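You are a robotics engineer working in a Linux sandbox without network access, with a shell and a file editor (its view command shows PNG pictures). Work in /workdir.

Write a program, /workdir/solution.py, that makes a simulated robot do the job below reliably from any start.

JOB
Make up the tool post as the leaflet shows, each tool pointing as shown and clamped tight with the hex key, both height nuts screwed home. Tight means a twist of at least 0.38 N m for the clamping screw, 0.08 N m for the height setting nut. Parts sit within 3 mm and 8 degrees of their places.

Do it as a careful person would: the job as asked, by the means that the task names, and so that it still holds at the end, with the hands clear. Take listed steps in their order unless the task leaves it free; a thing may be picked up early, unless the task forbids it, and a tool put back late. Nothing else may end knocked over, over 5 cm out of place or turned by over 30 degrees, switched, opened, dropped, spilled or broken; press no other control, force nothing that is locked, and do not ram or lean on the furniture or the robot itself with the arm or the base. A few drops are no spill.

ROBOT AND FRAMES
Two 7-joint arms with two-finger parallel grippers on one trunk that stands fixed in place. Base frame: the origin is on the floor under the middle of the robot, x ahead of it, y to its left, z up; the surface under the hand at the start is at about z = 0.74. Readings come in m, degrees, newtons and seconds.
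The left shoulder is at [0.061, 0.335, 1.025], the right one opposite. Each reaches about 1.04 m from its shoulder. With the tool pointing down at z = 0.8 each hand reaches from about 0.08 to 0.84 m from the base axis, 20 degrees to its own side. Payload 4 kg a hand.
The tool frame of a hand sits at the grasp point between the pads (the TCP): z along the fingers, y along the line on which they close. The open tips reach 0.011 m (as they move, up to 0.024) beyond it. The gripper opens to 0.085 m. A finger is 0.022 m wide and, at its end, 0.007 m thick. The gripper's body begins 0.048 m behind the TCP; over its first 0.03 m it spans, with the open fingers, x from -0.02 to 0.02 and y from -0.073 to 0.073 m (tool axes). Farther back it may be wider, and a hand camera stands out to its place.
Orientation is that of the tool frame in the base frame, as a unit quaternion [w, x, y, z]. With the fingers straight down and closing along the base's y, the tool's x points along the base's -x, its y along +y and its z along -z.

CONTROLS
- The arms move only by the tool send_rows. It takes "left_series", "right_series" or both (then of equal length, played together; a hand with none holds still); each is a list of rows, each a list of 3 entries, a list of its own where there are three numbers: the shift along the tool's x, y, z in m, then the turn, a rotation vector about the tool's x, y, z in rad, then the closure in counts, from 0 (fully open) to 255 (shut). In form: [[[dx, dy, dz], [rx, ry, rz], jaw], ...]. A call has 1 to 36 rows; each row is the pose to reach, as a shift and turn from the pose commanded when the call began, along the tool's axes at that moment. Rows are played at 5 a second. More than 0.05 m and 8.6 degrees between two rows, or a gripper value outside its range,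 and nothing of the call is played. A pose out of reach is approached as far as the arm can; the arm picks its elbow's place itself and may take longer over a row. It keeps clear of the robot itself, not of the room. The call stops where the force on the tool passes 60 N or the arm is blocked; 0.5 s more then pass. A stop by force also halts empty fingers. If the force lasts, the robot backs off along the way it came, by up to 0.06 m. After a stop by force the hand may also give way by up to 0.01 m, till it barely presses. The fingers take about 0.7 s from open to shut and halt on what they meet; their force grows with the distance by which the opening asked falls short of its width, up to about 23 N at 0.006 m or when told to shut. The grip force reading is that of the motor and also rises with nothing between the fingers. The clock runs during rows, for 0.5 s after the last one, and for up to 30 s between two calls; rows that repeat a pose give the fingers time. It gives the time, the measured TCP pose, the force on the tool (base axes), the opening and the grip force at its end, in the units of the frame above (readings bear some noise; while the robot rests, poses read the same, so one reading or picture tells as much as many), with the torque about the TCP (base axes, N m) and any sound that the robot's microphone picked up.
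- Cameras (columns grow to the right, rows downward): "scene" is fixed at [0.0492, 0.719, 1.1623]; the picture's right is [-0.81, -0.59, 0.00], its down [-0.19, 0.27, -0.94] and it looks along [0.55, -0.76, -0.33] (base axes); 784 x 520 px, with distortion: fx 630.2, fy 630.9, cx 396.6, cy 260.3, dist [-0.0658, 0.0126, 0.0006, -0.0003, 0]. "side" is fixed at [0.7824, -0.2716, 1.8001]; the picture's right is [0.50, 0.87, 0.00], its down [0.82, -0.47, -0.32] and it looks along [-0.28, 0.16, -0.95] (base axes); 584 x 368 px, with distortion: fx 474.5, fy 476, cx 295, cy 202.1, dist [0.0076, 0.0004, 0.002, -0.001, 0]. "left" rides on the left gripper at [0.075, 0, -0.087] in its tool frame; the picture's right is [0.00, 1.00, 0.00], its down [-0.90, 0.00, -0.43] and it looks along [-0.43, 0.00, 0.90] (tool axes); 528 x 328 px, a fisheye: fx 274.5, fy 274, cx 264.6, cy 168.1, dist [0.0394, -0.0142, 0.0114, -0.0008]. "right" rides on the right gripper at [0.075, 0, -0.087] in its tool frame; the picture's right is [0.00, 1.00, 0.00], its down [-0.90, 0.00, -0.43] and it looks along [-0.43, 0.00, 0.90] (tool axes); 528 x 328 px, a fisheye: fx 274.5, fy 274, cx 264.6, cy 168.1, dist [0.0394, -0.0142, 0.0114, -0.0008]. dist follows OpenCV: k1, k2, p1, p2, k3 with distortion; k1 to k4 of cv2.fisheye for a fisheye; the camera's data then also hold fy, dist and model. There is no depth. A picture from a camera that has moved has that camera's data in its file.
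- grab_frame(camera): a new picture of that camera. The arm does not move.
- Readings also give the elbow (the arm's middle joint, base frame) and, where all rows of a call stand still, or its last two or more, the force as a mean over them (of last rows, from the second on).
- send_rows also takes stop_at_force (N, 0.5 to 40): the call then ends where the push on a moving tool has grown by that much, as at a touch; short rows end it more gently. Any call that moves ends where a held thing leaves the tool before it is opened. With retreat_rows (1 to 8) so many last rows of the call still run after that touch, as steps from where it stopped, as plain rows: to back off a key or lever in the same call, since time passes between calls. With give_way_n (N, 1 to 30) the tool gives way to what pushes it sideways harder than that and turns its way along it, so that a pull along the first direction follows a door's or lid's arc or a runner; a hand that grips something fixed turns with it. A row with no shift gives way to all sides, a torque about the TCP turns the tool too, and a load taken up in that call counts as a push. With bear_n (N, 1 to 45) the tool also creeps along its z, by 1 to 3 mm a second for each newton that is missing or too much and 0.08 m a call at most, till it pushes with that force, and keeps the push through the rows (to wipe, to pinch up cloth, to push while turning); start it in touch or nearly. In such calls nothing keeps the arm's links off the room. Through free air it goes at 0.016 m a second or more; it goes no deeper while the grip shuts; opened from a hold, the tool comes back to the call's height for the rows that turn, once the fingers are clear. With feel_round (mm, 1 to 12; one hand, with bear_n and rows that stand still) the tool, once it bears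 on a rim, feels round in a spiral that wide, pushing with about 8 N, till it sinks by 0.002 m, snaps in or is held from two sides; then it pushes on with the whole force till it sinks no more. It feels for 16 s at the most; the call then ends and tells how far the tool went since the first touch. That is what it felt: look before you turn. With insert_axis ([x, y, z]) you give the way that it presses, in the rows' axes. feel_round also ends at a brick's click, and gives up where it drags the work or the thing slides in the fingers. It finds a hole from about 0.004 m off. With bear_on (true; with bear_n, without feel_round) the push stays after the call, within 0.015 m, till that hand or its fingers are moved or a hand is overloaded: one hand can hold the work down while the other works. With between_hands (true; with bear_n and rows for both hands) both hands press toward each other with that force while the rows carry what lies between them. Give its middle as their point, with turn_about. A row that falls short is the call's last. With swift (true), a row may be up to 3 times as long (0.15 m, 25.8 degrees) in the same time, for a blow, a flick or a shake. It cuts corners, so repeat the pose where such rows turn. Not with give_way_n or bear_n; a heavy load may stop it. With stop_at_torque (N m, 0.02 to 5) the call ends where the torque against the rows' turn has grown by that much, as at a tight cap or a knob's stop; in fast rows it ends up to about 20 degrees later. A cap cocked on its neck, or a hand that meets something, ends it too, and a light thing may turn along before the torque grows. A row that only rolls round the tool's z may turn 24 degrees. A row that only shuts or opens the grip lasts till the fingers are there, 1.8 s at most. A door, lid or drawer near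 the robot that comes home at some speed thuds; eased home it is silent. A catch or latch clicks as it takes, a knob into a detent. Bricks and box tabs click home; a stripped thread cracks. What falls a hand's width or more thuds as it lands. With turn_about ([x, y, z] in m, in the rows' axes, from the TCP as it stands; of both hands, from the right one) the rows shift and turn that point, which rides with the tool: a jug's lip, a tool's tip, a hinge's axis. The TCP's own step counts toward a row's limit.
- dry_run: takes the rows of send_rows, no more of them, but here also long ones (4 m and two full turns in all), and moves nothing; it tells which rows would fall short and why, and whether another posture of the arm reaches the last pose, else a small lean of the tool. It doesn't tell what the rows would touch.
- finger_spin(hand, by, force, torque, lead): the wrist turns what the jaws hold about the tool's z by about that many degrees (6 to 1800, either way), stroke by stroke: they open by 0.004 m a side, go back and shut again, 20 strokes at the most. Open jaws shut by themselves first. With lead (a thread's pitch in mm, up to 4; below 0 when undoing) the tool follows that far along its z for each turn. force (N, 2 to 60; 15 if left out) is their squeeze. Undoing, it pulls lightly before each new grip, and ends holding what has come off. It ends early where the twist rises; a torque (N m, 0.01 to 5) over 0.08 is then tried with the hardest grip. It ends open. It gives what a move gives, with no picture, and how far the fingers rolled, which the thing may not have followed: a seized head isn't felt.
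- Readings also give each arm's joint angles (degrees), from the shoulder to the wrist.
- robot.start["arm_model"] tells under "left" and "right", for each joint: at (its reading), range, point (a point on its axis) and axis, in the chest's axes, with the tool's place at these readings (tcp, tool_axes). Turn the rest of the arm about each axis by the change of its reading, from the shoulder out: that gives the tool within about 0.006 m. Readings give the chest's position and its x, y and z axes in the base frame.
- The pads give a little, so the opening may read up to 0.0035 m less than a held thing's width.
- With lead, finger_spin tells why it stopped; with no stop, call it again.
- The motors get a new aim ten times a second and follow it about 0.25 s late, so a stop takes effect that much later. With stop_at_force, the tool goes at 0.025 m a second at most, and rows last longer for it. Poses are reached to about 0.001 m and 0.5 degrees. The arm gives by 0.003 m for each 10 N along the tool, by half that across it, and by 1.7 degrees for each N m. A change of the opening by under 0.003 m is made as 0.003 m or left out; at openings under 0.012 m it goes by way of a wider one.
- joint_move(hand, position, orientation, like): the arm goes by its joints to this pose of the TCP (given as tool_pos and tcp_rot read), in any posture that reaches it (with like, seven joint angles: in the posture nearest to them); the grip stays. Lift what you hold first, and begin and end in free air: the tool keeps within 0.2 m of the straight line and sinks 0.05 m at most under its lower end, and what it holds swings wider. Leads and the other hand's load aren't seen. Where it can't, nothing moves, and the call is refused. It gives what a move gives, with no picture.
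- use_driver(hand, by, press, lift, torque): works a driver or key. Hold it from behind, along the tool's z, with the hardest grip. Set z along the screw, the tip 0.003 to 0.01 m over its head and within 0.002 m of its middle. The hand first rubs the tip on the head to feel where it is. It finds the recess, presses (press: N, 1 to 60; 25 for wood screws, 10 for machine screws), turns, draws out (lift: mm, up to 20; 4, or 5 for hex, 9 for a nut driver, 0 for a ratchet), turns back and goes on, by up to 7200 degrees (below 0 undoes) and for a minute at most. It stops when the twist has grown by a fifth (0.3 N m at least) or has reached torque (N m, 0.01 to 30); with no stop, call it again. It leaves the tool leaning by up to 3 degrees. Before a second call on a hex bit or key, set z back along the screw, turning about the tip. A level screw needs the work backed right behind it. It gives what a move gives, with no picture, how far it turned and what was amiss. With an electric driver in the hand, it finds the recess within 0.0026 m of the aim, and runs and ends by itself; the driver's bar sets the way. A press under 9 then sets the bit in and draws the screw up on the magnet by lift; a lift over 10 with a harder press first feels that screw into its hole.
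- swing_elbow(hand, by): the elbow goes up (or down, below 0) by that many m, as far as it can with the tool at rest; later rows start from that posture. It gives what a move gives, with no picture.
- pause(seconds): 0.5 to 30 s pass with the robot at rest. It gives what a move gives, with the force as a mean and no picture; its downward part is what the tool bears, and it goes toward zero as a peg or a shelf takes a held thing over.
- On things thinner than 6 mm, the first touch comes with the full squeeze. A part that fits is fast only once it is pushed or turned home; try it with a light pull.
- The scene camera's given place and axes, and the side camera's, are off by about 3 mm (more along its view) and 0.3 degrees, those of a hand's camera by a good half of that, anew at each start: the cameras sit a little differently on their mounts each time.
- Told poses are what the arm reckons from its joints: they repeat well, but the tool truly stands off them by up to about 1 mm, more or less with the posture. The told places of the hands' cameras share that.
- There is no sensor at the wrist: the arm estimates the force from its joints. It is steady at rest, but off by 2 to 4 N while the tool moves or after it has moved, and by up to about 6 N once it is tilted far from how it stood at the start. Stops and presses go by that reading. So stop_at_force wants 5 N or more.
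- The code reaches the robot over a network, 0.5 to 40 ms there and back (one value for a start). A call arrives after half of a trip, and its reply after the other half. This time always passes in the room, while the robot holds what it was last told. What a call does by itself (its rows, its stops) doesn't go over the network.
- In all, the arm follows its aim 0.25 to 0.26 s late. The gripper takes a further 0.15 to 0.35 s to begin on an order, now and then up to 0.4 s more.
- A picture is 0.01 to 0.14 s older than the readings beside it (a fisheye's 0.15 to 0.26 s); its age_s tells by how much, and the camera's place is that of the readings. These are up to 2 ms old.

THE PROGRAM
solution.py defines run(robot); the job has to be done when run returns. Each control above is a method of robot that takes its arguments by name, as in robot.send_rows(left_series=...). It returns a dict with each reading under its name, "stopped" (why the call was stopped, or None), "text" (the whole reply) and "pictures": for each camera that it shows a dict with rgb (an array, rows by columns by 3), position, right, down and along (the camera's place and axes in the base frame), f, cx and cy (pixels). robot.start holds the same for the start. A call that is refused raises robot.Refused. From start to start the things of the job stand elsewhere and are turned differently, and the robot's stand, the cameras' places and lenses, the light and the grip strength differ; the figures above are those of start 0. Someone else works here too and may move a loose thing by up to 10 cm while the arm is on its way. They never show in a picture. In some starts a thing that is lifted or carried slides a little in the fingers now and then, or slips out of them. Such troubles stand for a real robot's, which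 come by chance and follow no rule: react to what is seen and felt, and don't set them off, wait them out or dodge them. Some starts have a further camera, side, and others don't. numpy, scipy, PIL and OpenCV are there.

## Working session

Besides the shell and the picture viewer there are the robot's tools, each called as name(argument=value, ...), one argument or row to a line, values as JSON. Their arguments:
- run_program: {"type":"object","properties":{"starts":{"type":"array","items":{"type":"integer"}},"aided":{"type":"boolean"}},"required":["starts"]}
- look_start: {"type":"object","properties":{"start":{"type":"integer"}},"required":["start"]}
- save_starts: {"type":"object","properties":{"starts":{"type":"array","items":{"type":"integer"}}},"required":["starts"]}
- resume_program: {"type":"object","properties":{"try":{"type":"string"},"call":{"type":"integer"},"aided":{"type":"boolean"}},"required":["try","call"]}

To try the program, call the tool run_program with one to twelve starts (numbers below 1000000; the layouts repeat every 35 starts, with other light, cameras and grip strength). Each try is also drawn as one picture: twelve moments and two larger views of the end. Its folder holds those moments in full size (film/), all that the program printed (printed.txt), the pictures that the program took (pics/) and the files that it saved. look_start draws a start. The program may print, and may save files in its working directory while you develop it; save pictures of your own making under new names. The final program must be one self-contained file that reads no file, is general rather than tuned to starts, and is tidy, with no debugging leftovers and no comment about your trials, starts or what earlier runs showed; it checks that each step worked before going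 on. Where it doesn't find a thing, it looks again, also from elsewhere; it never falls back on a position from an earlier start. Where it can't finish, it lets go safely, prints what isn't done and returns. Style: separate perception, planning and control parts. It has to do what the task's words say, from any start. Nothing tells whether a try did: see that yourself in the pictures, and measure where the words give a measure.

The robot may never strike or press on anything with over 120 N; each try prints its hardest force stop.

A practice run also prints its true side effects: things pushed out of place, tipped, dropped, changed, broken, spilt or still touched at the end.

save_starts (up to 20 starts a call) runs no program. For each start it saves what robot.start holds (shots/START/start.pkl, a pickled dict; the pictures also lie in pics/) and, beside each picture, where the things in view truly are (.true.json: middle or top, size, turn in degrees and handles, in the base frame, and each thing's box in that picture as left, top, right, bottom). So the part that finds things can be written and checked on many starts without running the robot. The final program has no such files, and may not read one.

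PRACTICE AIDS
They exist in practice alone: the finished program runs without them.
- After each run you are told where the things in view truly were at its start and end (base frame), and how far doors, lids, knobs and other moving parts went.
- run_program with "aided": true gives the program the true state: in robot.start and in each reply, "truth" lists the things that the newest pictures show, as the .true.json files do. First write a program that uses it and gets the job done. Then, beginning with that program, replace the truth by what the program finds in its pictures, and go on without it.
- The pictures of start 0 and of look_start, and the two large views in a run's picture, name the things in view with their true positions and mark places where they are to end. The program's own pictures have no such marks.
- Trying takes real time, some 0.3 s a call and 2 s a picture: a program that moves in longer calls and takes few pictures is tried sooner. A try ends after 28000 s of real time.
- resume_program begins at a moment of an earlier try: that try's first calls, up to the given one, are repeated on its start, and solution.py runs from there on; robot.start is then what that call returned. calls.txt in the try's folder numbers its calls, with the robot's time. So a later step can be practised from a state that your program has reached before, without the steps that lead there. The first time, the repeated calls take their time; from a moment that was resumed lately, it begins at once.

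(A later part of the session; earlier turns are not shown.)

```bash
cd /workdir && cat src/30_parts.py src/35_world.py
```

```text
# Tints: a range of brightness and a range of warmth.
DARK, COPPER, SILVER = ((-3, -0.15), (-0.4, 0.3)), ((-1, 0.5), (0.55, 2)), ((-0.6, 1.5), (-0.1, 0.35))
WOOD, GOLD = ((-0.3, 2), (0.3, 2)), ((-0.3, 2), (0.55, 3))
BUSY = 0.055


class Kind:
    """A sort of loose part: how many there are, how they look and lie, and the turns that leave them the same."""

    def __init__(self, shape, count, tints, heights, lies, twins=(np.eye(3),), round_=False):
        self.shape, self.name, self.count, self.tints, self.stances = shape, shape.name, count, tints, lies
        self.heights = heights
        self.twins = [turned(np.eye(4), rotation, shape.middle) for rotation in twins]
        self.round = round_
        self.seen = 0.32 if tints is SILVER else 0.42    # close pictures show at least this share of its edges

    def tinted(self, tints):
        """Whether these tints, one for each view, may be those of such a part."""
        (darkest, brightest), (coldest, warmest) = self.tints
        return len(tints) > 0 and in_range(np.median(tints, 0), ((darkest - 0.4, brightest + 0.1), (coldest - 0.1, warmest + 0.1)))


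def leaning(*slants, floors=(0, BOARD_TOP)):
    return [Stance(pitch, roll, floors=floors, leaning=True) for pitch, roll in slants]


PLUNGERS = Kind(PLUNGER, 2, COPPER, (15, 24), [Stance(period=180), Stance(90, period=90), *leaning((30, 0), (0, 30))],
                [rot(Z, a) @ rot(X, b) for a in (0, 180) for b in (0, 90, 180, 270)])
SPINDLES = Kind(SPINDLE, 2, SILVER, (18, 27, 42, 54),
                [Stance(period=60), Stance(82), Stance(180, period=1),
                 *leaning((15, 0), (65, 0), (100, 0))], [rot(Z, 60 * k) for k in range(6)])
HOLDERS = Kind(HOLDER, 2, DARK, (36, 45), [Stance(), Stance(90), Stance(-90), Stance(roll=90),
                                           *leaning((16, 0), (-16, 0), (0, 9), (0, -9), floors=(0, 5))])
TOOLS = Kind(TOOL, 2, DARK, (12, 21, 27), [Stance(floors=(0, BOARD_TOP, 16)), *leaning((7, 0), (-7, 0), (15, 0))])
SCREWS = Kind(SCREW, 4, SILVER, (9, 18, 27, 39), [Stance(period=1), Stance(180, period=1),
                                                  Stance(82), *leaning((60, 0), (105, 0))], round_=True)
NUTS = Kind(NUT, 2, SILVER, (21, 30, 39), [Stance(period=1), Stance(180, period=1), Stance(98),
                                           *leaning((20, 0), (75, 0), (115, 0))], round_=True)
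KEYS = Kind(KEY, 1, DARK, (6, 15, 21), [Stance(roll=roll, floors=(0, BOARD_TOP, 16)) for roll in (90, -90)]
            + leaning((0, 80), (0, 100), (0, -80), (0, -100), floors=(0, 8))
            + leaning((25, 82), (25, -82), (-25, 90), (-25, -90), (72, 0), floors=(0,)) + leaning((86, 0), floors=(8,)))
KINDS = (HOLDERS, TOOLS, KEYS, NUTS, SPINDLES, PLUNGERS, SCREWS)


class Part(Body):
    def __init__(self, kind, T):
        super().__init__(kind.shape, T)
        self.kind, self.match, self.evidence = kind, 0.0, 0.0
        self.seat = None    # where on the block it has been fitted
        self.views = []     # close views of it as it lies now
        self.failures = collections.Counter()    # of the grasps that were tried on it


def best_views(views, body, count, others=()):
    """The views that show most of a body."""
    points = apply(body.T, body.shape.middle + 0.5 * (body.shape.skin[::max(1, len(body.shape.skin) // 12)] - body.shape.middle))
    worth = []
    for view in views:
        seen = view.contains(view.project(points))
        seen[seen] = ~view.hidden(points[seen], others)
        worth.append(seen.mean() / np.linalg.norm(view.eye - body.middle) ** 2)
    return [views[k] for k in np.argsort(worth)[::-1][:count] if worth[k] > 0.3 * max(worth)]


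def refit(body, views, shift_mm, turn_degrees, others=(), reaches=(4, 2.5, 1.5), slack=0.3):
    """Fit a body to the views; gives the covariance. The cameras may give way by `slack` millimetres meanwhile."""
    moves = Freedom(pose(body.middle), shift_mm, turn_degrees)
    links = [Link(body, view, [moves], [Freedom(None, slack, slack / 10)], others) for view in views]
    spread = adjust(links, reaches)[:6, :6] if links else np.eye(6)
    body.match, body.evidence = agreement(body, views, others)
    for link in links:
        link.view.T = link.view_start
    return spread


def flat_pose(part, others, bench):
    """The pose near its own in which a part lies flat on the bench, on a board or in a socket; None if it leans."""
    up = part.T[2, :3]
    ups = [twin[:3, :3] @ stance.rotation[2] for stance in part.kind.stances if not stance.leaning for twin in part.kind.twins]
    if part.kind is TOOLS:
        ups += [Y, -Y]
    if part.kind.tints is SILVER:
        ups = [math.hypot(*u[:2]) * level(heading(up)) + u[2] * Z for u in ups]
    nearest = min(ups, key=lambda u: angle(u, up))
    T = turned(part.T, spin(swing(part.T[:3, :3] @ nearest, Z)), part.middle)
    floors = [SOCKET_FLOOR] if socketed(T, others) else [0, BOARD_TOP, 16]
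    drops = bench + MM * np.array(floors) - apply(T, part.shape.corners)[:, 2].min()
    drop = drops[np.argmin(abs(drops))]
    return shifted(T, drop * Z) if angle(nearest, up) < 7 and abs(drop) < 0.003 else None


def refine(part, views, others, bench):
    """Fit a part to close views, lying flat unless it looks clearly better otherwise."""
    free = Part(part.kind, part.T)
    refit(free, views, 2, 4, others, (6, 4, 2.5, 1.5))
    flats = [Part(part.kind, T) for T in (flat_pose(part, others, bench), flat_pose(free, others, bench)) if T is not None]
    for flat in flats:
        refit(flat, views, (2, 2, 0.1), (0.1, 0.1, 4), others, (5, 3, 1.5))
    doubt = 0.08 if borne(free, others, bench, 0.0015) else 0.4
    best = max([free, *flats], key=lambda p: p.match - doubt * (p is free))
    part.T, part.match = shifted(best.T, max(0.0, bench - apply(best.T, part.shape.corners)[:, 2].min()) * Z), best.match


def locate(part, views, others, bench):
    """Refine a part's pose, also from starts round about it, lest the fit cling to a shadow or to a wrong slant."""
    starts = [shifted(part.T, 0.006 * level(azimuth)) for azimuth in range(0, 360, 60)]
    refine(part, views, others, bench)
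    for _ in range(3):
        if part.match < (0.55 if part.kind.tints is SILVER else 0.65):
            starts += [turned(part.T, rot(axis, turn), part.middle) for axis in part.T[:3, :3].T for turn in (-20, 20)]
            starts += [shifted(part.T, 0.008 * sign * unit(part.middle - view.eye)) for view in views[:2] for sign in BOTH]
            starts += [part.T @ pose(rotation=rot(Z, turn)) for turn in (-70, -45, 45, 70) if part.kind is KEYS]
        rivals, starts = [Part(part.kind, T) for T in starts], []
        for rival in rivals:
            refine(rival, views, others, bench)
        best = max([part, *rivals], key=lambda fit: fit.match + 0.03 * (fit is part))
        if best is part:
            break
        part.T = best.T
        refine(part, views, others, bench)


def gauge_grip(part, tool, grasp, grip, views, others, shift_mm=(0.4, 0.7, 0.25), swing_degrees=0.5):
    """Fit a held part to pictures, from a guess of its pose in the tool frame.

    The shifts are level between the pads, across them, and down. The part's size in a picture may not set its distance.
    """
    fit = Part(part.kind, tool @ grip)
    moves = Freedom(pose(apply(fit.T, grasp.point), frame(downhill(tool), tool[:3, 1])), shift_mm, (0.5, swing_degrees, 0.7))
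    links = [Link(fit, view, [moves], [Freedom(pose(view.eye, frame(fit.middle - view.eye, tool[:3, 1])), (0, 0, 3), 0)],
                  others) for view in views]
    adjust(links, (5, 3, 2, 1.5))
    fit.match = agreement(fit, views, others)[0]
    for link in links:
        link.view.T = link.view_start
    return fit


def downhill(tool):
    """The steepest way down in the plane of the pads."""
    return unit(tool[2, 1] * tool[:3, 1] - Z)


def gauge_slide(part, tool, grasp, grip, views, others):
    """The likeliest fit of a held part that has slid down between the pads, or swung about them."""
    fits = []
    for drop, turn in itertools.product((0, 3, 6, 9), (0, -6, 6, -13, 13, -22, 22)):
        slid = shifted(turned(grip, rot(Y, turn), apply(grip, grasp.point)), drop * MM * downhill(tool) @ tool[:3, :3])
        fits.append(gauge_grip(part, tool, grasp, slid, views, others, (0.5, 0.7, 1.2), 2))
        fits[-1].match -= 0.004 * abs(turn)
    return max(fits, key=lambda fit: fit.match)


def find_head(view, T):
    """The middle of the top of a screw that stands about at the pose T; None if the view does not show it."""
    top = Body(SCREW_TOP, T)
    refit(top, [view], (1.5, 1.5, 0.01), 0.01, (), (5, 3, 2, 1.5), slack=0.01)
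    return apply(top.T, 0.028 * Z) if top.match > 0.5 else None


def find_turn(view, T):
    """By how much the head of a spindle is turned from the pose T; 30 degrees, the most, if the view does not show it."""
    tops = [Body(SPINDLE_TOP, T @ pose(rotation=rot(Z, yaw))) for yaw in (-20, 0, 20)]
    for top in tops:
        refit(top, [view], (1.5, 1.5, 0.01), (0.01, 0.01, 12), (), (5, 3, 2, 1.5))
    best = max(tops, key=lambda top: top.match)
    note('turn', wrap(6 * heading((inverse(T) @ best.T)[:3, 0])) / 6, best.match)
    return wrap(6 * heading((inverse(T) @ best.T)[:3, 0])) / 6 if best.match > 0.45 else 30


def find_key_tip(views, guess):
    """Where the key's dark end stands out beyond the pads, in the tool frame and level with the guess; or None."""
    corners = np.array([(1.73, -3, -12), (1.73, -3, 0), (3.46, 0, 0), (1.73, 3, 0), (1.73, 3, -12)]) * MM
    rim = np.linspace(corners[:-1], corners[1:], 10, axis=1)[:, 1:-1]
    pads = np.linspace([(11, -4.1, 8), (11, 4.1, 8)], [(11, -4.1, 22), (11, 4.1, 22)], 8, axis=1) * MM
    outward = np.array([-Y, level(-30), level(30), Y, -Y, Y])[:, None] * 0.6 * MM
    tips = guess + grid_points((-0.004, 0.004), (-0.0025, 0.0025), 0.1 * MM, 0).reshape(-1, 1, 1, 3)
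    points, scores = np.concatenate([tips + rim, tips * Y + pads], 1), 0
    for view in views:
        outer, inner = (view.sample(view.tint, view.project(apply(view.tool, points + s * outward)).reshape(len(tips), -1, 2))
                        for s in BOTH)
        scores = scores + (outer - inner)[..., 0].clip(-0.5, 0.8).reshape(points.shape[:3]).mean(2) / len(views)
    best = scores.sum(1).argmax()
    note('tip', tips[best, 0, 0] / MM, scores[best])
    return tips[best, 0, 0] if scores[best, 1:3].mean() > 0.2 else None


def agreement(body, views, others=()):
    """The share of a body's edges that the pictures show, and their length in millimetres beyond chance."""
    traces = [Trace(body, view, 2, others) for view in views]
    fresh = [view.fresh[tuple(np.round(t.pixels).astype(int).T[::-1])] for view, t in zip(views, traces)]
    total = sum(t.length @ f for t, f in zip(traces, fresh))
    if total < 20:
        return 0.0, 0.0
    share = sum(t.match() * f @ t.length for t, f in zip(traces, fresh)) / total
    return share, (share - 0.3) * np.mean([f.sum() for f in fresh]) * body.shape.step / MM


def tint_of(body, views, others=()):
    """The tint of a body's surface in each view that shows it."""
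    tints = []
    for view in views:
        points = apply(body.T, body.shape.skin)
        points = points[view.contains(view.project(points))]
        points = points[~view.hidden(points, [body, *others])]
        if len(points) > 3:
            tints.append(np.median(view.sample(view.tint, view.project(points)[None])[0], 0))
    return np.array(tints).reshape(-1, 2)


def overlap(a, b):
    """How deep two bodies reach into each other; below zero, the gap between them."""
    if np.linalg.norm(a.middle - b.middle) > a.shape.radius + b.shape.radius + 0.005:
        return -0.005
    points = apply(inverse(b.T) @ a.T, a.shape.bulk)
    depth = -b.shape.depth(points)
    for hole in b.shape.holes:
        depth = np.minimum(depth, hole.depth(points))
    return depth.max()


def borne(body, others, bench, play):
    """Whether a body rests on something and reaches into nothing, give or take the play."""
    deepest = max(bench - apply(body.T, body.shape.corners)[:, 2].min(), *[overlap(body, other) for other in others])
    return abs(deepest) < play


def find_fixture(relief, views, shape, cells, yaws, others=()):
    """A thing that stands flat on the bench at one of the cells; None if there is none."""
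    bodies = []
    for T, _ in search(relief, shape, Stance(floors=[0]), cells, 3, yaws):
        bodies.append(Body(shape, pose(np.r_[T[:2, 3], relief.bench], rot(Z, heading(T[:3, 0])))))
        refit(bodies[-1], best_views(views, bodies[-1], 5, others), (3, 3, 0.3), (0, 0, 2), others)
    best = max(bodies, key=lambda body: body.match, default=None)
    return best if best and best.match > 0.35 else None


def insert_shows(tool, views, others):
    """Above zero if the views show a golden spot where this pose of a tool has its insert, below zero if they don't."""
    vote = 0.0
    for view in views:
        points = apply(tool.T, INSERT)
        points = points[view.contains(view.project(points))]
        points = points[~view.hidden(points, [tool, *others])]
        if len(points) > 2:
            gold = view.sample(view.warm_spots, view.project(points)[None])[0]
            vote += len(points) / len(INSERT) * (2 * np.clip(gold / 0.25, 0, 1).mean() - 1)
    return vote


def settle_tool(tool, views, others):
    """Tell which end of a tool is the point and which face bears the gold insert."""
    variants = []
    for flip, roll in itertools.product((0, 180), (0, 90, 180, 270)):
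        T = tool.T @ turned(np.eye(4), rot(Z, flip) @ rot(X, roll), TOOL.middle)
        slid = [Body(TOOL_TIPS, T @ pose(x * MM * X)) for x in np.arange(-12, 13, 1.5)]
        variant = Part(TOOLS, max(slid, key=lambda tips: agreement(tips, views[:3], others)[0]).T)
        refit(variant, views, 1.5, 2, others, (3, 1.5))
        worth = variant.match + agreement(Body(TOOL_TIPS, variant.T), views, others)[0]
        variants.append((worth + 0.3 * np.clip(insert_shows(variant, views, others), -1.5, 1.5), variant))
    tool.T = max(variants, key=lambda item: item[0])[1].T


def explain(kinds, relief, views, cells, others):
    """The part that best explains what is seen above a patch of cells, or None."""
    best = None
    for slanted in (False, True):
        for kind in kinds:
            for stance in (s for s in kind.stances if s.leaning == slanted):
                most = 1 if stance.period < 100 else 4 if kind.tints is SILVER and not slanted else 2
                for T, _ in search(relief, kind.shape, stance, cells, most,
                                   possible=lambda T: borne(Body(kind.shape, T), others, relief.bench, 0.0035)):
                    part = Part(kind, T)
                    shown = best_views(views, part, 5, others)
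                    refit(part, shown, stance.shift_mm, stance.turn_degrees, others)
                    part.worth = part.evidence * part.match * (0.8 if slanted else 1)
                    if (part.match > 0.42 and (best is None or part.worth > best.worth)
                            and borne(part, others, relief.bench, 0.003) and kind.tinted(tint_of(part, shown, others))):
                        best = part
        if best and best.match > (0.55 if best.kind.tints is SILVER else 0.7):
            break
    if best and best.kind is TOOLS:
        settle_tool(best, best_views(views, best, 6, others), others)
    return best


def sockets_of(body):
    """The sockets of a board: the kind of part that each takes, and the pose of that part in it."""
    return [(SPINDLES if bore > 10 else SCREWS, body.T @ pose(np.array([SOCKET_X, side * y, SOCKET_FLOOR]) * MM))
            for side, shape in BOARDS.items() if body.shape is shape for y, _, _, bore in SOCKETS]


def socketed(T, bodies):
    """Whether a part at this pose stands in a socket of one of the bodies."""
    return any(np.linalg.norm((T - socket)[:2, 3]) < 0.004 for body in bodies for _, socket in sockets_of(body))


def in_sockets(board, views, others):
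    """The parts that stand in the sockets of a board."""
    for kind, T in sockets_of(board):
        parts = [Part(kind, T @ pose(rotation=rot(Z, yaw))) for yaw in ((0,) if kind.round else (0, 15, 30, 45))]
        shown = [] if any(overlap(parts[0], o) > 0.002 for o in others) else best_views(views, parts[0], 5, others)
        for part in parts:
            refit(part, shown, (0.7, 0.7, 0.3), (0.5, 0.5, 8), others)
        part = max(parts, key=lambda p: p.match)
        if part.match > 0.45 and kind.tinted(tint_of(part, shown, others)):
            yield part


def find_parts(wanted, views, known, bench, low, high, areas=(), tops=()):
    """Find so many parts of each kind, the large ones first; they may lie on slabs or on the shapes of `tops`."""
    for view in views:
        view.discount([])
    found = [part for board in known for part in in_sockets(board, views, known)
             if wanted.get(part.kind) and between(part.middle, low, high)]
    for group, radius in (((HOLDERS, TOOLS, KEYS), 0.06), ((PLUNGERS,), 0.016), ((NUTS, SPINDLES, SCREWS), 0.02)):
        counts = {kind: wanted.get(kind, 0) - sum(p.kind is kind for p in found) for kind in group}
        counts = {kind: count for kind, count in counts.items() if count > 0}
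        if counts:
            for view in views:
                view.discount([*known, *found], areas, tops)
            found += find_group(counts, radius, Relief(views, bench, low, high, 20), views, [*known, *found], tops)
    for view in views:
        view.discount([])
    return found


def find_group(counts, radius, relief, views, known, tops):
    """Find parts of kinds that look alike, in patches of that radius, from the busiest on."""
    kinds, parts = list(counts), []
    cells = relief.cells(sorted({h for kind in kinds for h in kind.heights}), kinds[0].tints, BUSY, round(radius / 0.003))
    cells = cells[outside(cells, [body for body in known if body.shape not in SLABS and not tops])]
    for _ in range(2 * sum(counts.values()) + 8):
        if not len(cells) or all(sum(p.kind is k and p.match > 0.5 for p in parts) >= counts[k] for k in kinds):
            break
        weights = relief.busy_at(cells)
        crowd = cKDTree(cells).query_ball_point(cells, radius / 3)
        distance = np.linalg.norm(cells - cells[np.argmax([weights[near].sum() for near in crowd])], axis=1)
        part = explain(kinds, relief, views, cells[distance < radius], [*known, *parts])
        keep = distance > radius / 2
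        if part:
            parts.append(part)
            keep = (distance > radius / 10) & outside(cells, [part], radius / 3)
        cells = cells[keep]
    parts.sort(key=lambda part: -part.worth)
    return [part for kind in kinds for part in [p for p in parts if p.kind is kind][:counts[kind]]]


def outside(cells, bodies, margin=0.004):
    """Which cells of the bench lie clear of the bodies, as seen from above."""
    clear = np.ones(len(cells), bool)
    for body in bodies:
        clear &= cKDTree(apply(body.T, body.shape.skin)[:, :2]).query(cells[:, :2])[0] > margin
    return clear


class World:
    """What is known of the bench and the things on it."""

    def __init__(self, bench):
        self.bench, self.front = bench, None
        self.block, self.leaflet, self.fixtures, self.parts = None, None, [], []
        self.home = None        # where the block stood at first
        self.key_home = None    # where the key belongs

    def lacking(self):
        return {kind: kind.count - sum(part.kind is kind for part in self.parts) for kind in KINDS}

    def bounds(self):
        """The corners of the part of the bench that belongs to the job."""
        return self.home[:3, 3] - [0.3, 0.55, 0], self.home[:3, 3] + [0.26, 0.55, 0]

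    def move_block(self, T):
        for part in self.parts:
            if part.seat:
                part.T = T @ inverse(self.block.T) @ part.T
        self.block.T = T

    def track_block(self, view):
        """Follow small moves of the block; tells whether the picture shows it."""
        block = Body(BLOCK, self.block.T)
        refit(block, [view], (2, 2, 0.01), (0.01, 0.01, 1), self.parts, (6, 4, 2.5, 1.5), slack=0.2)
        self.block.match = block.match
        if block.match > 0.45:
            self.move_block(block.T)
        return block.match > 0.45

    @property
    def rest(self):
        return next((body for body in self.fixtures if body.shape is REST), None)

    def note_key_home(self, key):
        """Take the key's pose as its place, unless it has left its rest since it was first seen."""
        if self.key_home is None or self.rest is None or np.linalg.norm(key.middle - self.rest.middle) < 0.028:
            self.key_home = key.T

    def bodies(self, but=()):
        return [b for b in (self.block, *self.fixtures, *self.parts) if b and b not in but]

    def obstacles(self, but=()):
        return self.bodies(but) + ([self.leaflet, Body(LEAFLET_STAND, self.leaflet.T)] if self.leaflet else [])

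    def blind_areas(self):
        """The leaflet and the floor before the bench, where no part is to be looked for."""
        areas = [np.array([(self.front + 0.003 - x, y, self.bench) for x, y in ((0, -1), (0, 1), (0.4, 1), (0.4, -1))])]
        if self.leaflet:
            areas.append(apply(self.leaflet.T, [up * LEAFLET_UP + y * Y for up, y in (
                (-0.002, -0.218), (-0.002, 0.218), (0.3, 0.218), (0.3, -0.218))]))
        return areas

    def around(self, offset, half):
        """Cells of the bench about a spot given from the block."""
        cells = self.block.T[:3, 3] + offset + grid_points((-half, half), (-half, half), 0.003, 0).reshape(-1, 3)
        cells[:, 2] = self.bench
        return cells

    def find_block(self, views, near):
        relief = Relief(views, self.bench, near - 0.16, near + 0.16)
        cells = near + grid_points((-0.04, 0.04), (-0.04, 0.04), 0.002, 0).reshape(-1, 3)
        block = find_fixture(relief, views, BLOCK, cells, range(-30, 31))
        if block:
            self.move_block(shifted(block.T, (self.block.T - block.T)[2, 3] * Z))
        return block is not None

    def find_fixtures(self, views):
        middle = self.block.T[:3, 3]
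        relief = Relief(views, self.bench, middle - [0.33, 0.45, 0], middle + [0.2, 0.45, 0], 15)
        self.front = relief.front_edge(middle[0] - 0.2)
        boards = [find_fixture(relief, views, BOARDS[side], self.around([-0.05, side * 0.245, 0], 0.07), range(-25, 26),
                               [self.block]) for side in BOTH]
        self.fixtures = [board for board in boards if board]
        cells = relief.cells([BOARD_TOP], WOOD, -1)
        cells = cells[(cells[:, 0] > self.front) & outside(cells, self.bodies(), 0.02)]
        rest = find_fixture(relief, views, REST, cells, range(180), self.bodies()) if len(cells) else None
        self.fixtures += [rest] if rest else []
        relief = Relief(views, self.bench, middle - [0, 0.33, 0], middle + [0.35, 0.33, 0])
        self.leaflet = find_fixture(relief, views, LEAFLET, self.around([0.17, 0, 0], 0.1), range(-25, 26), self.bodies())

    def follow_fixture(self, body, views):
        """Take a fixture's place afresh from the views, also if it has been moved."""
        others, middle, yaw = self.bodies([body]), body.T[:3, 3], round(heading(body.T[:3, 0]))
        refit(body, best_views(views, body, 5), (1.5, 1.5, 0.01), (0.01, 0.01, 1), others, (7, 4, 2.5, 1.5))
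        if body.match < 0.55:
            cells = middle + grid_points((-0.1, 0.1), (-0.1, 0.1), 0.003, 0).reshape(-1, 3)
            found = find_fixture(Relief(views, self.bench, middle - 0.25, middle + 0.25, 15), views, body.shape, cells,
                                 range(yaw - 25, yaw + 26), others)
            note('fixture', body.match, found and (found.match, (found.T - body.T)[:3, 3] / MM))
            if found and found.match > body.match + 0.1:
                body.T = found.T

    def find_parts(self, wanted, views, low, high, but=()):
        return find_parts(wanted, views, self.bodies(but), self.bench, np.maximum(low[:2], [self.front, -1]), high,
                          self.blind_areas())

    def find_parts_on_block(self, wanted, views):
        middle, half = self.block.T[:3, 3], np.array([0.1, 0.14, 0])
        return find_parts(wanted, views, self.bodies(), self.bench + (BLOCK_TOP - BOARD_TOP + 0.4) * MM, middle - half,
                          middle + half, tops=(BLOCK, HOLDER, TOOL))


def calibrate(block, views):
    """Fit the block and the camera's seat on the hand to views of the block from several sides."""
    block_moves, seat = Freedom(block.T, (5, 5, 0.7), (0.1, 0.1, 3)), Freedom(None, (1.5, 1.5, 2.5), 0.3)
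    adjust([Link(block, view, [block_moves], [seat, Freedom(None, 0.3, 0.03)]) for view in views], (7, 5, 3, 2, 1.5))
    return seat.local
```

```bash
cd /workdir && cat src/20_view.py src/27_relief.py
```

```text
# ======================================================================================================
# Perception
# ======================================================================================================

class Body:
    """A shape at a pose."""

    def __init__(self, shape, T):
        self.shape, self.T = shape, T

    @property
    def middle(self):
        return apply(self.T, self.shape.middle)

    def depth(self, points):
        return self.shape.depth(apply(inverse(self.T), points))

    def hides(self, points, eye):
        back = inverse(self.T)
        return self.shape.hides(apply(back, points), apply(back, eye))


class View:
    """One picture with its camera. `mount` corrects the told pose of the camera, in the camera's own frame."""

    def __init__(self, picture, mount=np.eye(4), screens=()):
        self.rgb = np.asarray(picture['rgb'])
        self.size = np.array(self.rgb.shape[1::-1])
        self.told = pose(picture['position'], frame(picture['along'], picture['down']))
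        self.T = self.told @ mount
        self.focal = np.array([picture['f'], picture.get('fy', picture['f'])], float)
        self.centre = np.array([picture['cx'], picture['cy']], float)
        self.dist = np.array(picture.get('dist', np.zeros(5)), float)
        self.fisheye = picture.get('model') == 'fisheye'
        self.screens = list(screens)
        self.fresh = np.ones(self.rgb.shape[:2], np.float32)     # 0 where an edge belongs to something known
        self.smooth = cv2.GaussianBlur(self.rgb.astype(np.float32), (0, 0), 0.7)
        grain = np.linalg.norm(np.diff(self.smooth, axis=1), axis=2) / np.sqrt(self.smooth[:, 1:].mean(2) + 20)
        self.faint = max(2.0 * float(np.median(grain)), 0.2)     # the contrast at which an edge counts half

    @property
    def eye(self):
        return self.T[:3, 3]

    def project(self, points):
        c = (np.asarray(points, float) - self.eye) @ self.T[:3, :3]
        k = self.dist
        if self.fisheye:
            r = np.hypot(c[..., 0], c[..., 1]) + 1e-12
            t = np.minimum(np.arctan2(r, c[..., 2]), 1.5)
            t2 = t * t
            xy = c[..., :2] * (t * (1 + t2 * (k[0] + t2 * (k[1] + t2 * (k[2] + t2 * k[3])))) / r)[..., None]
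        else:
            depth = np.maximum(c[..., 2], 1e-3)
            x, y = np.clip(c[..., 0] / depth, -1.3, 1.3), np.clip(c[..., 1] / depth, -1.3, 1.3)
            r2 = x * x + y * y
            g = 1 + r2 * (k[0] + r2 * (k[1] + r2 * k[4]))
            xy = np.stack([x * g + 2 * k[2] * x * y + k[3] * (r2 + 2 * x * x),
                           y * g + k[2] * (r2 + 2 * y * y) + 2 * k[3] * x * y], -1)
        return xy * self.focal + self.centre

    def linearise(self, points):
        """Pixels of the points, and their change with a move of the points (... x 2 x 3)."""
        pixels = self.project(points)
        moved = self.project(np.asarray(points)[..., None, :] + 1e-5 * np.eye(3))
        return pixels, np.swapaxes(moved - pixels[..., None, :], -1, -2) / 1e-5

    def contains(self, pixels, margin=4):
        return ((pixels > margin) & (pixels < self.size - 1 - margin)).all(-1)

    def tint(self):
        """Brightness and warmth of each pixel, as logarithms, with the grey bench at zero."""
        logs = np.log(self.smooth + 5)
        tint = np.dstack([logs.mean(2), logs[..., 0] - logs[..., 2]])
        upper = tint[:int(0.65 * len(tint)):3, ::3].reshape(-1, 2)
        upper = upper[upper[:, 0] > np.median(upper[:, 0]) - 0.6]
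        return tint - np.median(upper[abs(upper[:, 1] - np.percentile(upper[:, 1], 30)) < 0.12], 0).astype(np.float32)

    def warm_spots(self):
        """By how much small spots are warmer than what lies round them."""
        return cv2.dilate(cv2.morphologyEx(self.tint[..., 1], cv2.MORPH_TOPHAT, np.ones((17, 17))), np.ones((2, 2)))

    def sample(self, image, pixels):
        p = np.asarray(pixels, np.float32)
        return cv2.remap(image, p[..., 0], p[..., 1], cv2.INTER_LINEAR, borderMode=cv2.BORDER_REPLICATE)

    def discount(self, bodies, areas=(), tops=()):
        """Mark known bodies and areas, given by their corners, as telling nothing new.

        Of flat slabs, and of the shapes whose `tops` are to be searched, only the edges are marked.
        """
        self.fresh[:] = 1
        rims = [(corners, True) for corners in areas]
        for body in bodies:
            if body.shape in tops:
                for pixel in Trace(body, self, 1).pixels.round().astype(int).tolist():
                    cv2.circle(self.fresh, pixel, 3, 0, -1)
                continue
            slab = body.shape in SLABS
            if slab:
                corners = apply(body.T, body.shape.solids[0].corners)
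                rims += [(corners[face], False) for face in ([0, 2, 6, 4], [1, 3, 7, 5])]
            if body.shape is not REST and self.contains(self.project(body.middle), -150):
                for solid in body.shape.solids[slab:]:
                    outline = cv2.convexHull(self.project(apply(body.T, solid.corners)).astype(np.float32), returnPoints=False)
                    rims.append((apply(body.T, solid.corners[outline[:, 0]]), True))
        for corners, filled in rims:
            rim = np.linspace(corners, np.roll(corners, -1, 0), 40, axis=1).reshape(-1, 3)
            pixels = [np.round(self.project(rim) * 16).astype(np.int32)]
            cv2.polylines(self.fresh, pixels, True, 0, 4, shift=4)
            if filled:
                cv2.fillPoly(self.fresh, pixels, 0, shift=4)

    def hidden(self, points, others=()):
        """Which points the hand or other things hide."""
        hidden = np.zeros(len(points), bool)
        if len(points):
            rays = unit(points - self.eye)
            for body in [*self.screens, *others]:
                to_body = body.middle - self.eye
                near = ~hidden & (np.linalg.norm(np.cross(rays, to_body), axis=1) < body.shape.radius)
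                if near.any():
                    hidden[near] = body.hides(points[near], self.eye)
        return hidden


class Trace:
    """The visible edges of a body in one view, and the picture's edges found across each of their points."""

    def __init__(self, body, view, reach, others=()):
        points, tangents = body.shape.edges(apply(inverse(body.T), view.eye))
        points, tangents = apply(body.T, points), tangents @ body.T[:3, :3].T
        pixels, slopes = view.linearise(points)
        along = np.einsum('nij,nj->ni', slopes, tangents)
        length = np.linalg.norm(along, axis=1) * body.shape.step
        keep = view.contains(pixels) & (length > 0.2 * body.shape.step * np.linalg.norm(slopes[:, 0], axis=1))
        keep[keep] = ~view.hidden(points[keep], others)
        self.points, self.pixels, self.length = points[keep], pixels[keep], length[keep]
        along = unit(along[keep])
        self.normals = np.c_[-along[:, 1], along[:, 0]]
        self.slopes = np.einsum('ni,nij->nj', self.normals, slopes[keep])
        self.offsets, self.strengths = np.zeros((2, len(self.points), 3))
        if len(self.points):
            self._search(view, along, reach)

    def _search(self, view, along, reach):
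        steps = np.arange(-math.ceil(reach) - 1.5, math.ceil(reach) + 2, 0.5)
        line = self.pixels[:, None] + steps[:, None] * self.normals[:, None]
        before, at, after = (view.sample(view.smooth, line + k * along[:, None]) for k in (-1.2, 0, 1.2))
        profile = (before + at + after) / 3
        across = np.linalg.norm(profile[:, 2:] - profile[:, :-2], axis=2)
        lengthwise = np.linalg.norm(after - before, axis=2)[:, 1:-1] / 2.4
        contrast = (across - lengthwise) / np.sqrt(profile[:, 1:-1].mean(2) + 20)
        a, b, c = across[:, :-2], across[:, 1:-1], across[:, 2:]
        peaks = np.where((b >= a) & (b > c), contrast[:, 1:-1].clip(0), 0)
        places = steps[2:-2] + 0.25 * (a - c) / np.minimum(a - 2 * b + c, -1e-6)
        best = np.argsort(-peaks, axis=1)[:, :3]
        strength = np.take_along_axis(peaks, best, 1)
        self.offsets = np.take_along_axis(places, best, 1).clip(-50, 50)
        self.strengths = strength ** 2 / (strength ** 2 + view.faint ** 2)

    def pull(self, moved, sigma):
        """For points that have moved so far across their edges: where the picture wants each, and how firmly."""
        share = self.strengths * np.exp(-0.5 * ((self.offsets - moved[:, None]) / sigma) ** 2)
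        total = share.sum(1)
        return (share * self.offsets).sum(1) / (total + 1e-9), total / (total + 0.25) * np.minimum(self.length, 3) / 3

    def match(self, sigma=0.7):
        """How well each point sits on an edge of the picture, from 0 to 1."""
        return (self.strengths * np.exp(-0.5 * (self.offsets / sigma) ** 2)).max(1)


class Freedom:
    """Up to six unknowns of a fit: a shift and a turn along the axes of the frame `where`, with their spreads."""

    def __init__(self, where, shift_mm, turn_degrees):
        self.where = where
        self.spread = np.r_[np.broadcast_to(shift_mm, 3) * MM, np.radians(np.broadcast_to(turn_degrees, 3))] + 1e-7
        self.value = np.zeros(6)

    @property
    def local(self):
        return pose(self.value[:3], spin(self.value[3:]))

    def motion(self, where=None):
        where = self.where if where is None else where
        return where @ self.local @ inverse(where)

    def slopes(self, trace, where):
        arm = trace.points - apply(where, self.value[:3])
        return np.c_[trace.slopes @ where[:3, :3], np.cross(arm, trace.slopes) @ where[:3, :3]]


class Link:
    """A body seen in a view, with the freedoms that move the body and those that move the camera on its mount."""

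    def __init__(self, body, view, body_moves=(), camera_moves=(), others=()):
        self.body, self.view, self.others = body, view, others
        self.body_moves, self.camera_moves = body_moves, camera_moves
        self.body_start, self.view_start = body.T, view.T

    def update(self):
        self.body.T, self.view.T = self.body_start, self.view_start
        for freedom in self.body_moves:
            self.body.T = freedom.motion() @ self.body.T
        for freedom in self.camera_moves:
            self.view.T = freedom.motion(self.frame_of(freedom)) @ self.view.T

    def frame_of(self, freedom):
        return self.view_start if freedom.where is None else freedom.where


EDGE_NOISE = 0.6    # pixels


def adjust(links, reaches=(5, 3, 2, 1.5)):
    """Move bodies and cameras until the edges of the shapes lie on those in the pictures. Gives the covariance."""
    freedoms = list({id(f): f for link in links for f in [*link.body_moves, *link.camera_moves]}.values())
    column = {id(f): slice(6 * i, 6 * i + 6) for i, f in enumerate(freedoms)}
    spread = np.concatenate([f.spread for f in freedoms])
    for reach in reaches:
        traces, rows = [], []
        for link in links:
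            trace = Trace(link.body, link.view, reach, link.others)
            J = np.zeros((len(trace.points), len(spread)))
            for f in link.body_moves:
                J[:, column[id(f)]] += f.slopes(trace, f.where)
            for f in link.camera_moves:
                J[:, column[id(f)]] -= f.slopes(trace, link.frame_of(f))
            traces.append(trace)
            rows.append(J * spread)
        start = np.concatenate([f.value for f in freedoms]) / spread
        step = np.zeros(len(spread))
        for sigma in np.geomspace(reach * 0.6, max(reach * 0.3, 0.6), 5):
            H, g = np.eye(len(spread)), -start
            for trace, J in zip(traces, rows):
                target, weight = trace.pull(J @ step, sigma)
                weighted = J.T * weight / max(sigma, EDGE_NOISE) ** 2
                H, g = H + weighted @ J, g + weighted @ target
            step = np.linalg.solve(H, g)
        for f in freedoms:
            f.value = f.value + (step * spread)[column[id(f)]]
        for link in links:
            link.update()
    return np.linalg.inv(H) * np.outer(spread, spread)




class Relief:
    """What several views from above tell together, on a grid over the bench.

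    `edges` holds for each storey the level edges on which the views agree (directions as double angles), `tint` their
    mean tint, and `busy` how much they disagree at the height of the bench and the boards: there something stands.
    """

    CELL, STOREY, SPAN = 1.25 * MM, 3 * MM, 260

    def __init__(self, views, bench, low, high, storeys=29):
        self.bench, self.origin = bench, np.array([low[0], low[1], bench])
        size = np.ceil((np.array(high[:2]) - low[:2]) / self.CELL).astype(int)
        edges, weights = np.zeros((storeys, *size, 2), np.float32), np.full((storeys, *size), 0.05, np.float32)
        self.tint = np.zeros((storeys, *(size + 1) // 2, 2), np.float32)    # on every other cell
        moments = {floor: np.zeros((*size, 4), np.float32) for floor in (0, round(BOARD_TOP * MM / self.STOREY))}
        for view in (v for v in views if v.eye[2] > bench + 0.13):
            lines, tint, weight, detail = self._from_above(view)
            for storey in range(storeys):
                self._add(edges[storey], lines, view, storey)
                self._add(self.tint[storey], tint, view, storey, 2)
                self._add(weights[storey], weight, view, storey)
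            for storey, total in moments.items():
                self._add(total, detail, view, storey)
        edges /= weights[..., None]
        self.tint /= weights[:, ::2, ::2, None]
        del weights
        self.edges = edges.view(np.complex64)[..., 0]
        self.soft = np.empty_like(self.edges)
        for storey, layer in enumerate(edges):
            self.soft[storey] = cv2.GaussianBlur(layer, (0, 0), 1.0).view(np.complex64)[..., 0]
        spreads = [cv2.blur((second - first ** 2 / (w + 1e-6)) / (w - ww / (w + 1e-6) + 0.05), (9, 9))
                   for w, first, second, ww in (np.moveaxis(m, -1, 0) for m in moments.values())]
        self.busy = np.sqrt(np.minimum(*spreads).clip(0))

    def _add(self, total, sheet, view, storey, stride=1):
        scale = (view.eye[2] - self.bench - storey * self.STOREY) / self.SPAN / self.CELL / stride
        offset = (view.eye - self.origin)[:2] / self.CELL / stride - scale * self.SPAN
        (x0, y0), (x1, y1) = np.clip([offset, offset + 2 * scale * self.SPAN], 0, total.shape[:2]).astype(int)
        if x1 > x0 and y1 > y0:
            matrix = np.array([[scale, 0, offset[1] - y0], [0, scale, offset[0] - x0]])
            total[x0:x1, y0:y1] += cv2.warpAffine(sheet, matrix, (y1 - y0, x1 - x0))

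    def _from_above(self, view):
        """The picture as if taken straight down, as weighted edges, weighted tint, the weight, and fine detail."""
        rays = grid_points(*[(-self.SPAN, self.SPAN + 1)] * 2, 1, -self.SPAN) / self.SPAN
        points = view.eye + rays * (view.eye[2] - self.bench)
        pixels, some = view.project(points), points[5::10, 5::10]
        covered = view.hidden(some.reshape(-1, 3)).reshape(some.shape[:2]).astype(np.uint8)
        free = view.contains(pixels) & (cv2.resize(cv2.dilate(covered, np.ones((3, 3))), pixels.shape[:2]) == 0)
        flat, tint = view.sample(view.smooth, pixels), view.sample(view.tint, pixels)
        fresh = free * view.sample(view.fresh, pixels)
        gx, gy = (cv2.Sobel(flat, cv2.CV_32F, *order, scale=0.25) for order in ((0, 1), (1, 0)))
        double = -((gx + 1j * gy) ** 2).sum(2) / (flat.mean(2) + 20)
        peak = cv2.dilate(abs(double), np.ones((5, 5)))
        double *= fresh * abs(double) / (peak + 1e-6) / (peak + 8 * view.faint ** 2)
        steep = (-unit(rays)[..., 2] ** 3).astype(np.float32)
        weight = free * steep ** 2
        lines = np.dstack([double.real, double.imag]) * weight[..., None]
        lines = cv2.GaussianBlur(lines, (0, 0), 0.8) - cv2.GaussianBlur(lines, (0, 0), 3)    # soft shadows drop out
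        shades = cv2.GaussianBlur(tint * weight[..., None], (0, 0), 1.3)
        fresh = cv2.erode(fresh, np.ones((3, 3)))
        fine, broad = (cv2.GaussianBlur(tint[..., 0] * fresh, (0, 0), s) / (cv2.GaussianBlur(fresh, (0, 0), s) + 1e-4)
                       for s in (1.0, 4.5))
        detail, w = fine - broad, fresh * steep
        return lines, shades, weight, np.dstack([w, w * detail, w * detail ** 2, w * w])

    def cells(self, heights, tints, busy, reach=7):
        """Points of the bench above which there is such a tint at one of the heights, and something stands near."""
        fits = np.any([in_range(self.tint[round(h * MM / self.STOREY)], tints) for h in heights], 0)
        index = 2 * np.argwhere(fits & (cv2.dilate(self.busy, np.ones((reach, reach))) > busy)[::2, ::2])
        return self.origin + np.c_[index * self.CELL, np.zeros(len(index))]

    def busy_at(self, cells):
        return self.busy.take(self._steps(cells - self.origin))

    def front_edge(self, before):
        """The x of the bench's front edge: the longest line across the grid before that x."""
        lines = self.edges[0, :round((before - self.origin[0]) / self.CELL)].real.mean(1)
        return self.origin[0] + self.CELL * np.argmin(lines)

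    def _steps(self, points):
        _, nx, ny = self.edges.shape
        return np.round(points / [self.CELL, self.CELL, self.STOREY]).astype(int) @ [ny, 1, nx * ny]

    def scan(self, sketch, T, cells):
        """The score of a sketch, at the pose T moved to each of the cells."""
        points, directions = sketch.at(T)
        index = self._steps(cells - self.origin)[:, None] + self._steps(points)
        return (self.soft.take(index, mode='clip') @ directions).real

    def climb(self, sketch, T, shift_mm, turn_degrees):
        """The best pose near T, by an ever narrower random search, and its score."""
        random = np.random.default_rng(0)
        for width in np.geomspace(1, 0.15, 6):
            draws = random.normal(size=(160, 6)) * width * np.r_[np.array(shift_mm) * MM, np.radians(turn_degrees)]
            draws[0] = 0
            middle = apply(T, sketch.middle)
            poses = np.tile(T, (len(draws), 1, 1))
            poses[:, :3, :3] = Rotation.from_rotvec(draws[:, 3:]).as_matrix() @ T[:3, :3]
            poses[:, :3, 3] = middle + draws[:, :3] - poses[:, :3, :3] @ sketch.middle
            points, directions = sketch.at(poses)
            points[..., 2] = points[..., 2].clip(self.bench)
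            field = self.soft if width > 0.4 else self.edges
            scores = (field.take(self._steps(points - self.origin), mode='clip') * directions).sum(1).real
            T = poses[scores.argmax()]
        return T, scores.max()


def in_range(tint, tints):
    (darkest, brightest), (coldest, warmest) = tints
    return (darkest < tint[..., 0]) & (tint[..., 0] < brightest) & (coldest < tint[..., 1]) & (tint[..., 1] < warmest)


class Sketch:
    """The level edges of a shape as they are seen from above, in one of the ways it can lie."""

    def __init__(self, shape, rotation, most=90, below=np.inf):
        eyes = [(Z + lean * level(a)) @ rotation + shape.middle for a, lean in ((0, 0), *((a, 0.3) for a in (45, 135, 225, 315)))]
        walls = []
        for solid in (s for s in shape.solids if isinstance(s, Round)):
            outline = solid.outline(eyes[0], shape.step)
            inward = (solid.middle - outline) * [1, 1, 0]
            walls += [outline, outline + 0.6 * inward + 0.92 * solid.radius * unit(rotation[2] * [1, 1, 0])]    # the gleam
        points = np.vstack([shape.edge_points, *walls])
        tangents = np.vstack([shape.edge_tangents, np.tile(Z, (len(points) - len(shape.edge_points), 1))])
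        weights = np.mean([~shape.hides(points, eye) for eye in eyes], 0) * (1 - (tangents @ rotation[2]) ** 2)
        keep = np.flatnonzero((weights > 0.25) & (points @ rotation[2] < below))
        keep = keep[np.linspace(0, len(keep) - 1, min(most, len(keep))).astype(int)]
        self.points, self.tangents, self.weights = points[keep], tangents[keep], weights[keep] / weights[keep].sum()
        self.middle = shape.middle

    def at(self, T):
        back = np.swapaxes(T[..., :3, :3], -1, -2)
        tangents = self.tangents @ back
        doubles = np.exp(-2j * np.arctan2(tangents[..., 1], tangents[..., 0])) * self.weights
        return self.points @ back + T[..., None, :3, 3], doubles.astype(np.complex64)


def resting(shape, rotation, floor):
    """The pose of a shape so turned, with its middle over the origin and its lowest corner at the floor."""
    return pose(np.r_[-(rotation @ shape.middle)[:2], floor - (shape.corners @ rotation[2]).min()], rotation)


class Stance:
    """A way to lie, up to the yaw: flat on one of some floors, or leaning at about such a slant."""

    def __init__(self, pitch=0, roll=0, period=360, floors=(0, BOARD_TOP), leaning=False):
        self.rotation, self.period = rot(Y, pitch) @ rot(X, roll), period
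        self.floors, self.leaning = np.array(floors) * MM, leaning
        self.shift_mm, self.turn_degrees = ((2, 2, 2), (6, 6, 4)) if leaning else ((2, 2, 0.4), (0.5, 0.5, 4))


@functools.cache
def sketch_of(shape, stance):
    return Sketch(shape, stance.rotation, below=0.08 if shape is LEAFLET else np.inf)


def search(relief, shape, stance, cells, most, yaws=range(360), possible=lambda T: True):
    """The likeliest poses of a shape in a stance above the cells, with their scores."""
    sketch = sketch_of(shape, stance)
    size = np.linalg.norm((sketch.points - shape.middle) @ stance.rotation[:2].T, axis=1).max()
    yaws = yaws[:stance.period:max(1, round(math.degrees(3.5 * MM / size)))]
    found = []
    for floor in stance.floors:
        poses = [resting(shape, rot(Z, yaw) @ stance.rotation, floor) for yaw in yaws]
        scores = np.array([relief.scan(sketch, T, cells) for T in poses])
        for _ in range(most):
            i, k = np.unravel_index(scores.argmax(), scores.shape)
            if scores[i, k] > 0.015:
                T, score = relief.climb(sketch, shifted(poses[i], cells[k]), stance.shift_mm, stance.turn_degrees)
                found += [(T, score)] * bool(possible(T))
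            scores[np.ix_(abs(wrap(np.array(yaws) - yaws[i])) < 40, np.linalg.norm(cells - cells[k], axis=1) < 0.0035)] = 0
    return sorted(found, key=lambda item: -item[1])[:most]
```

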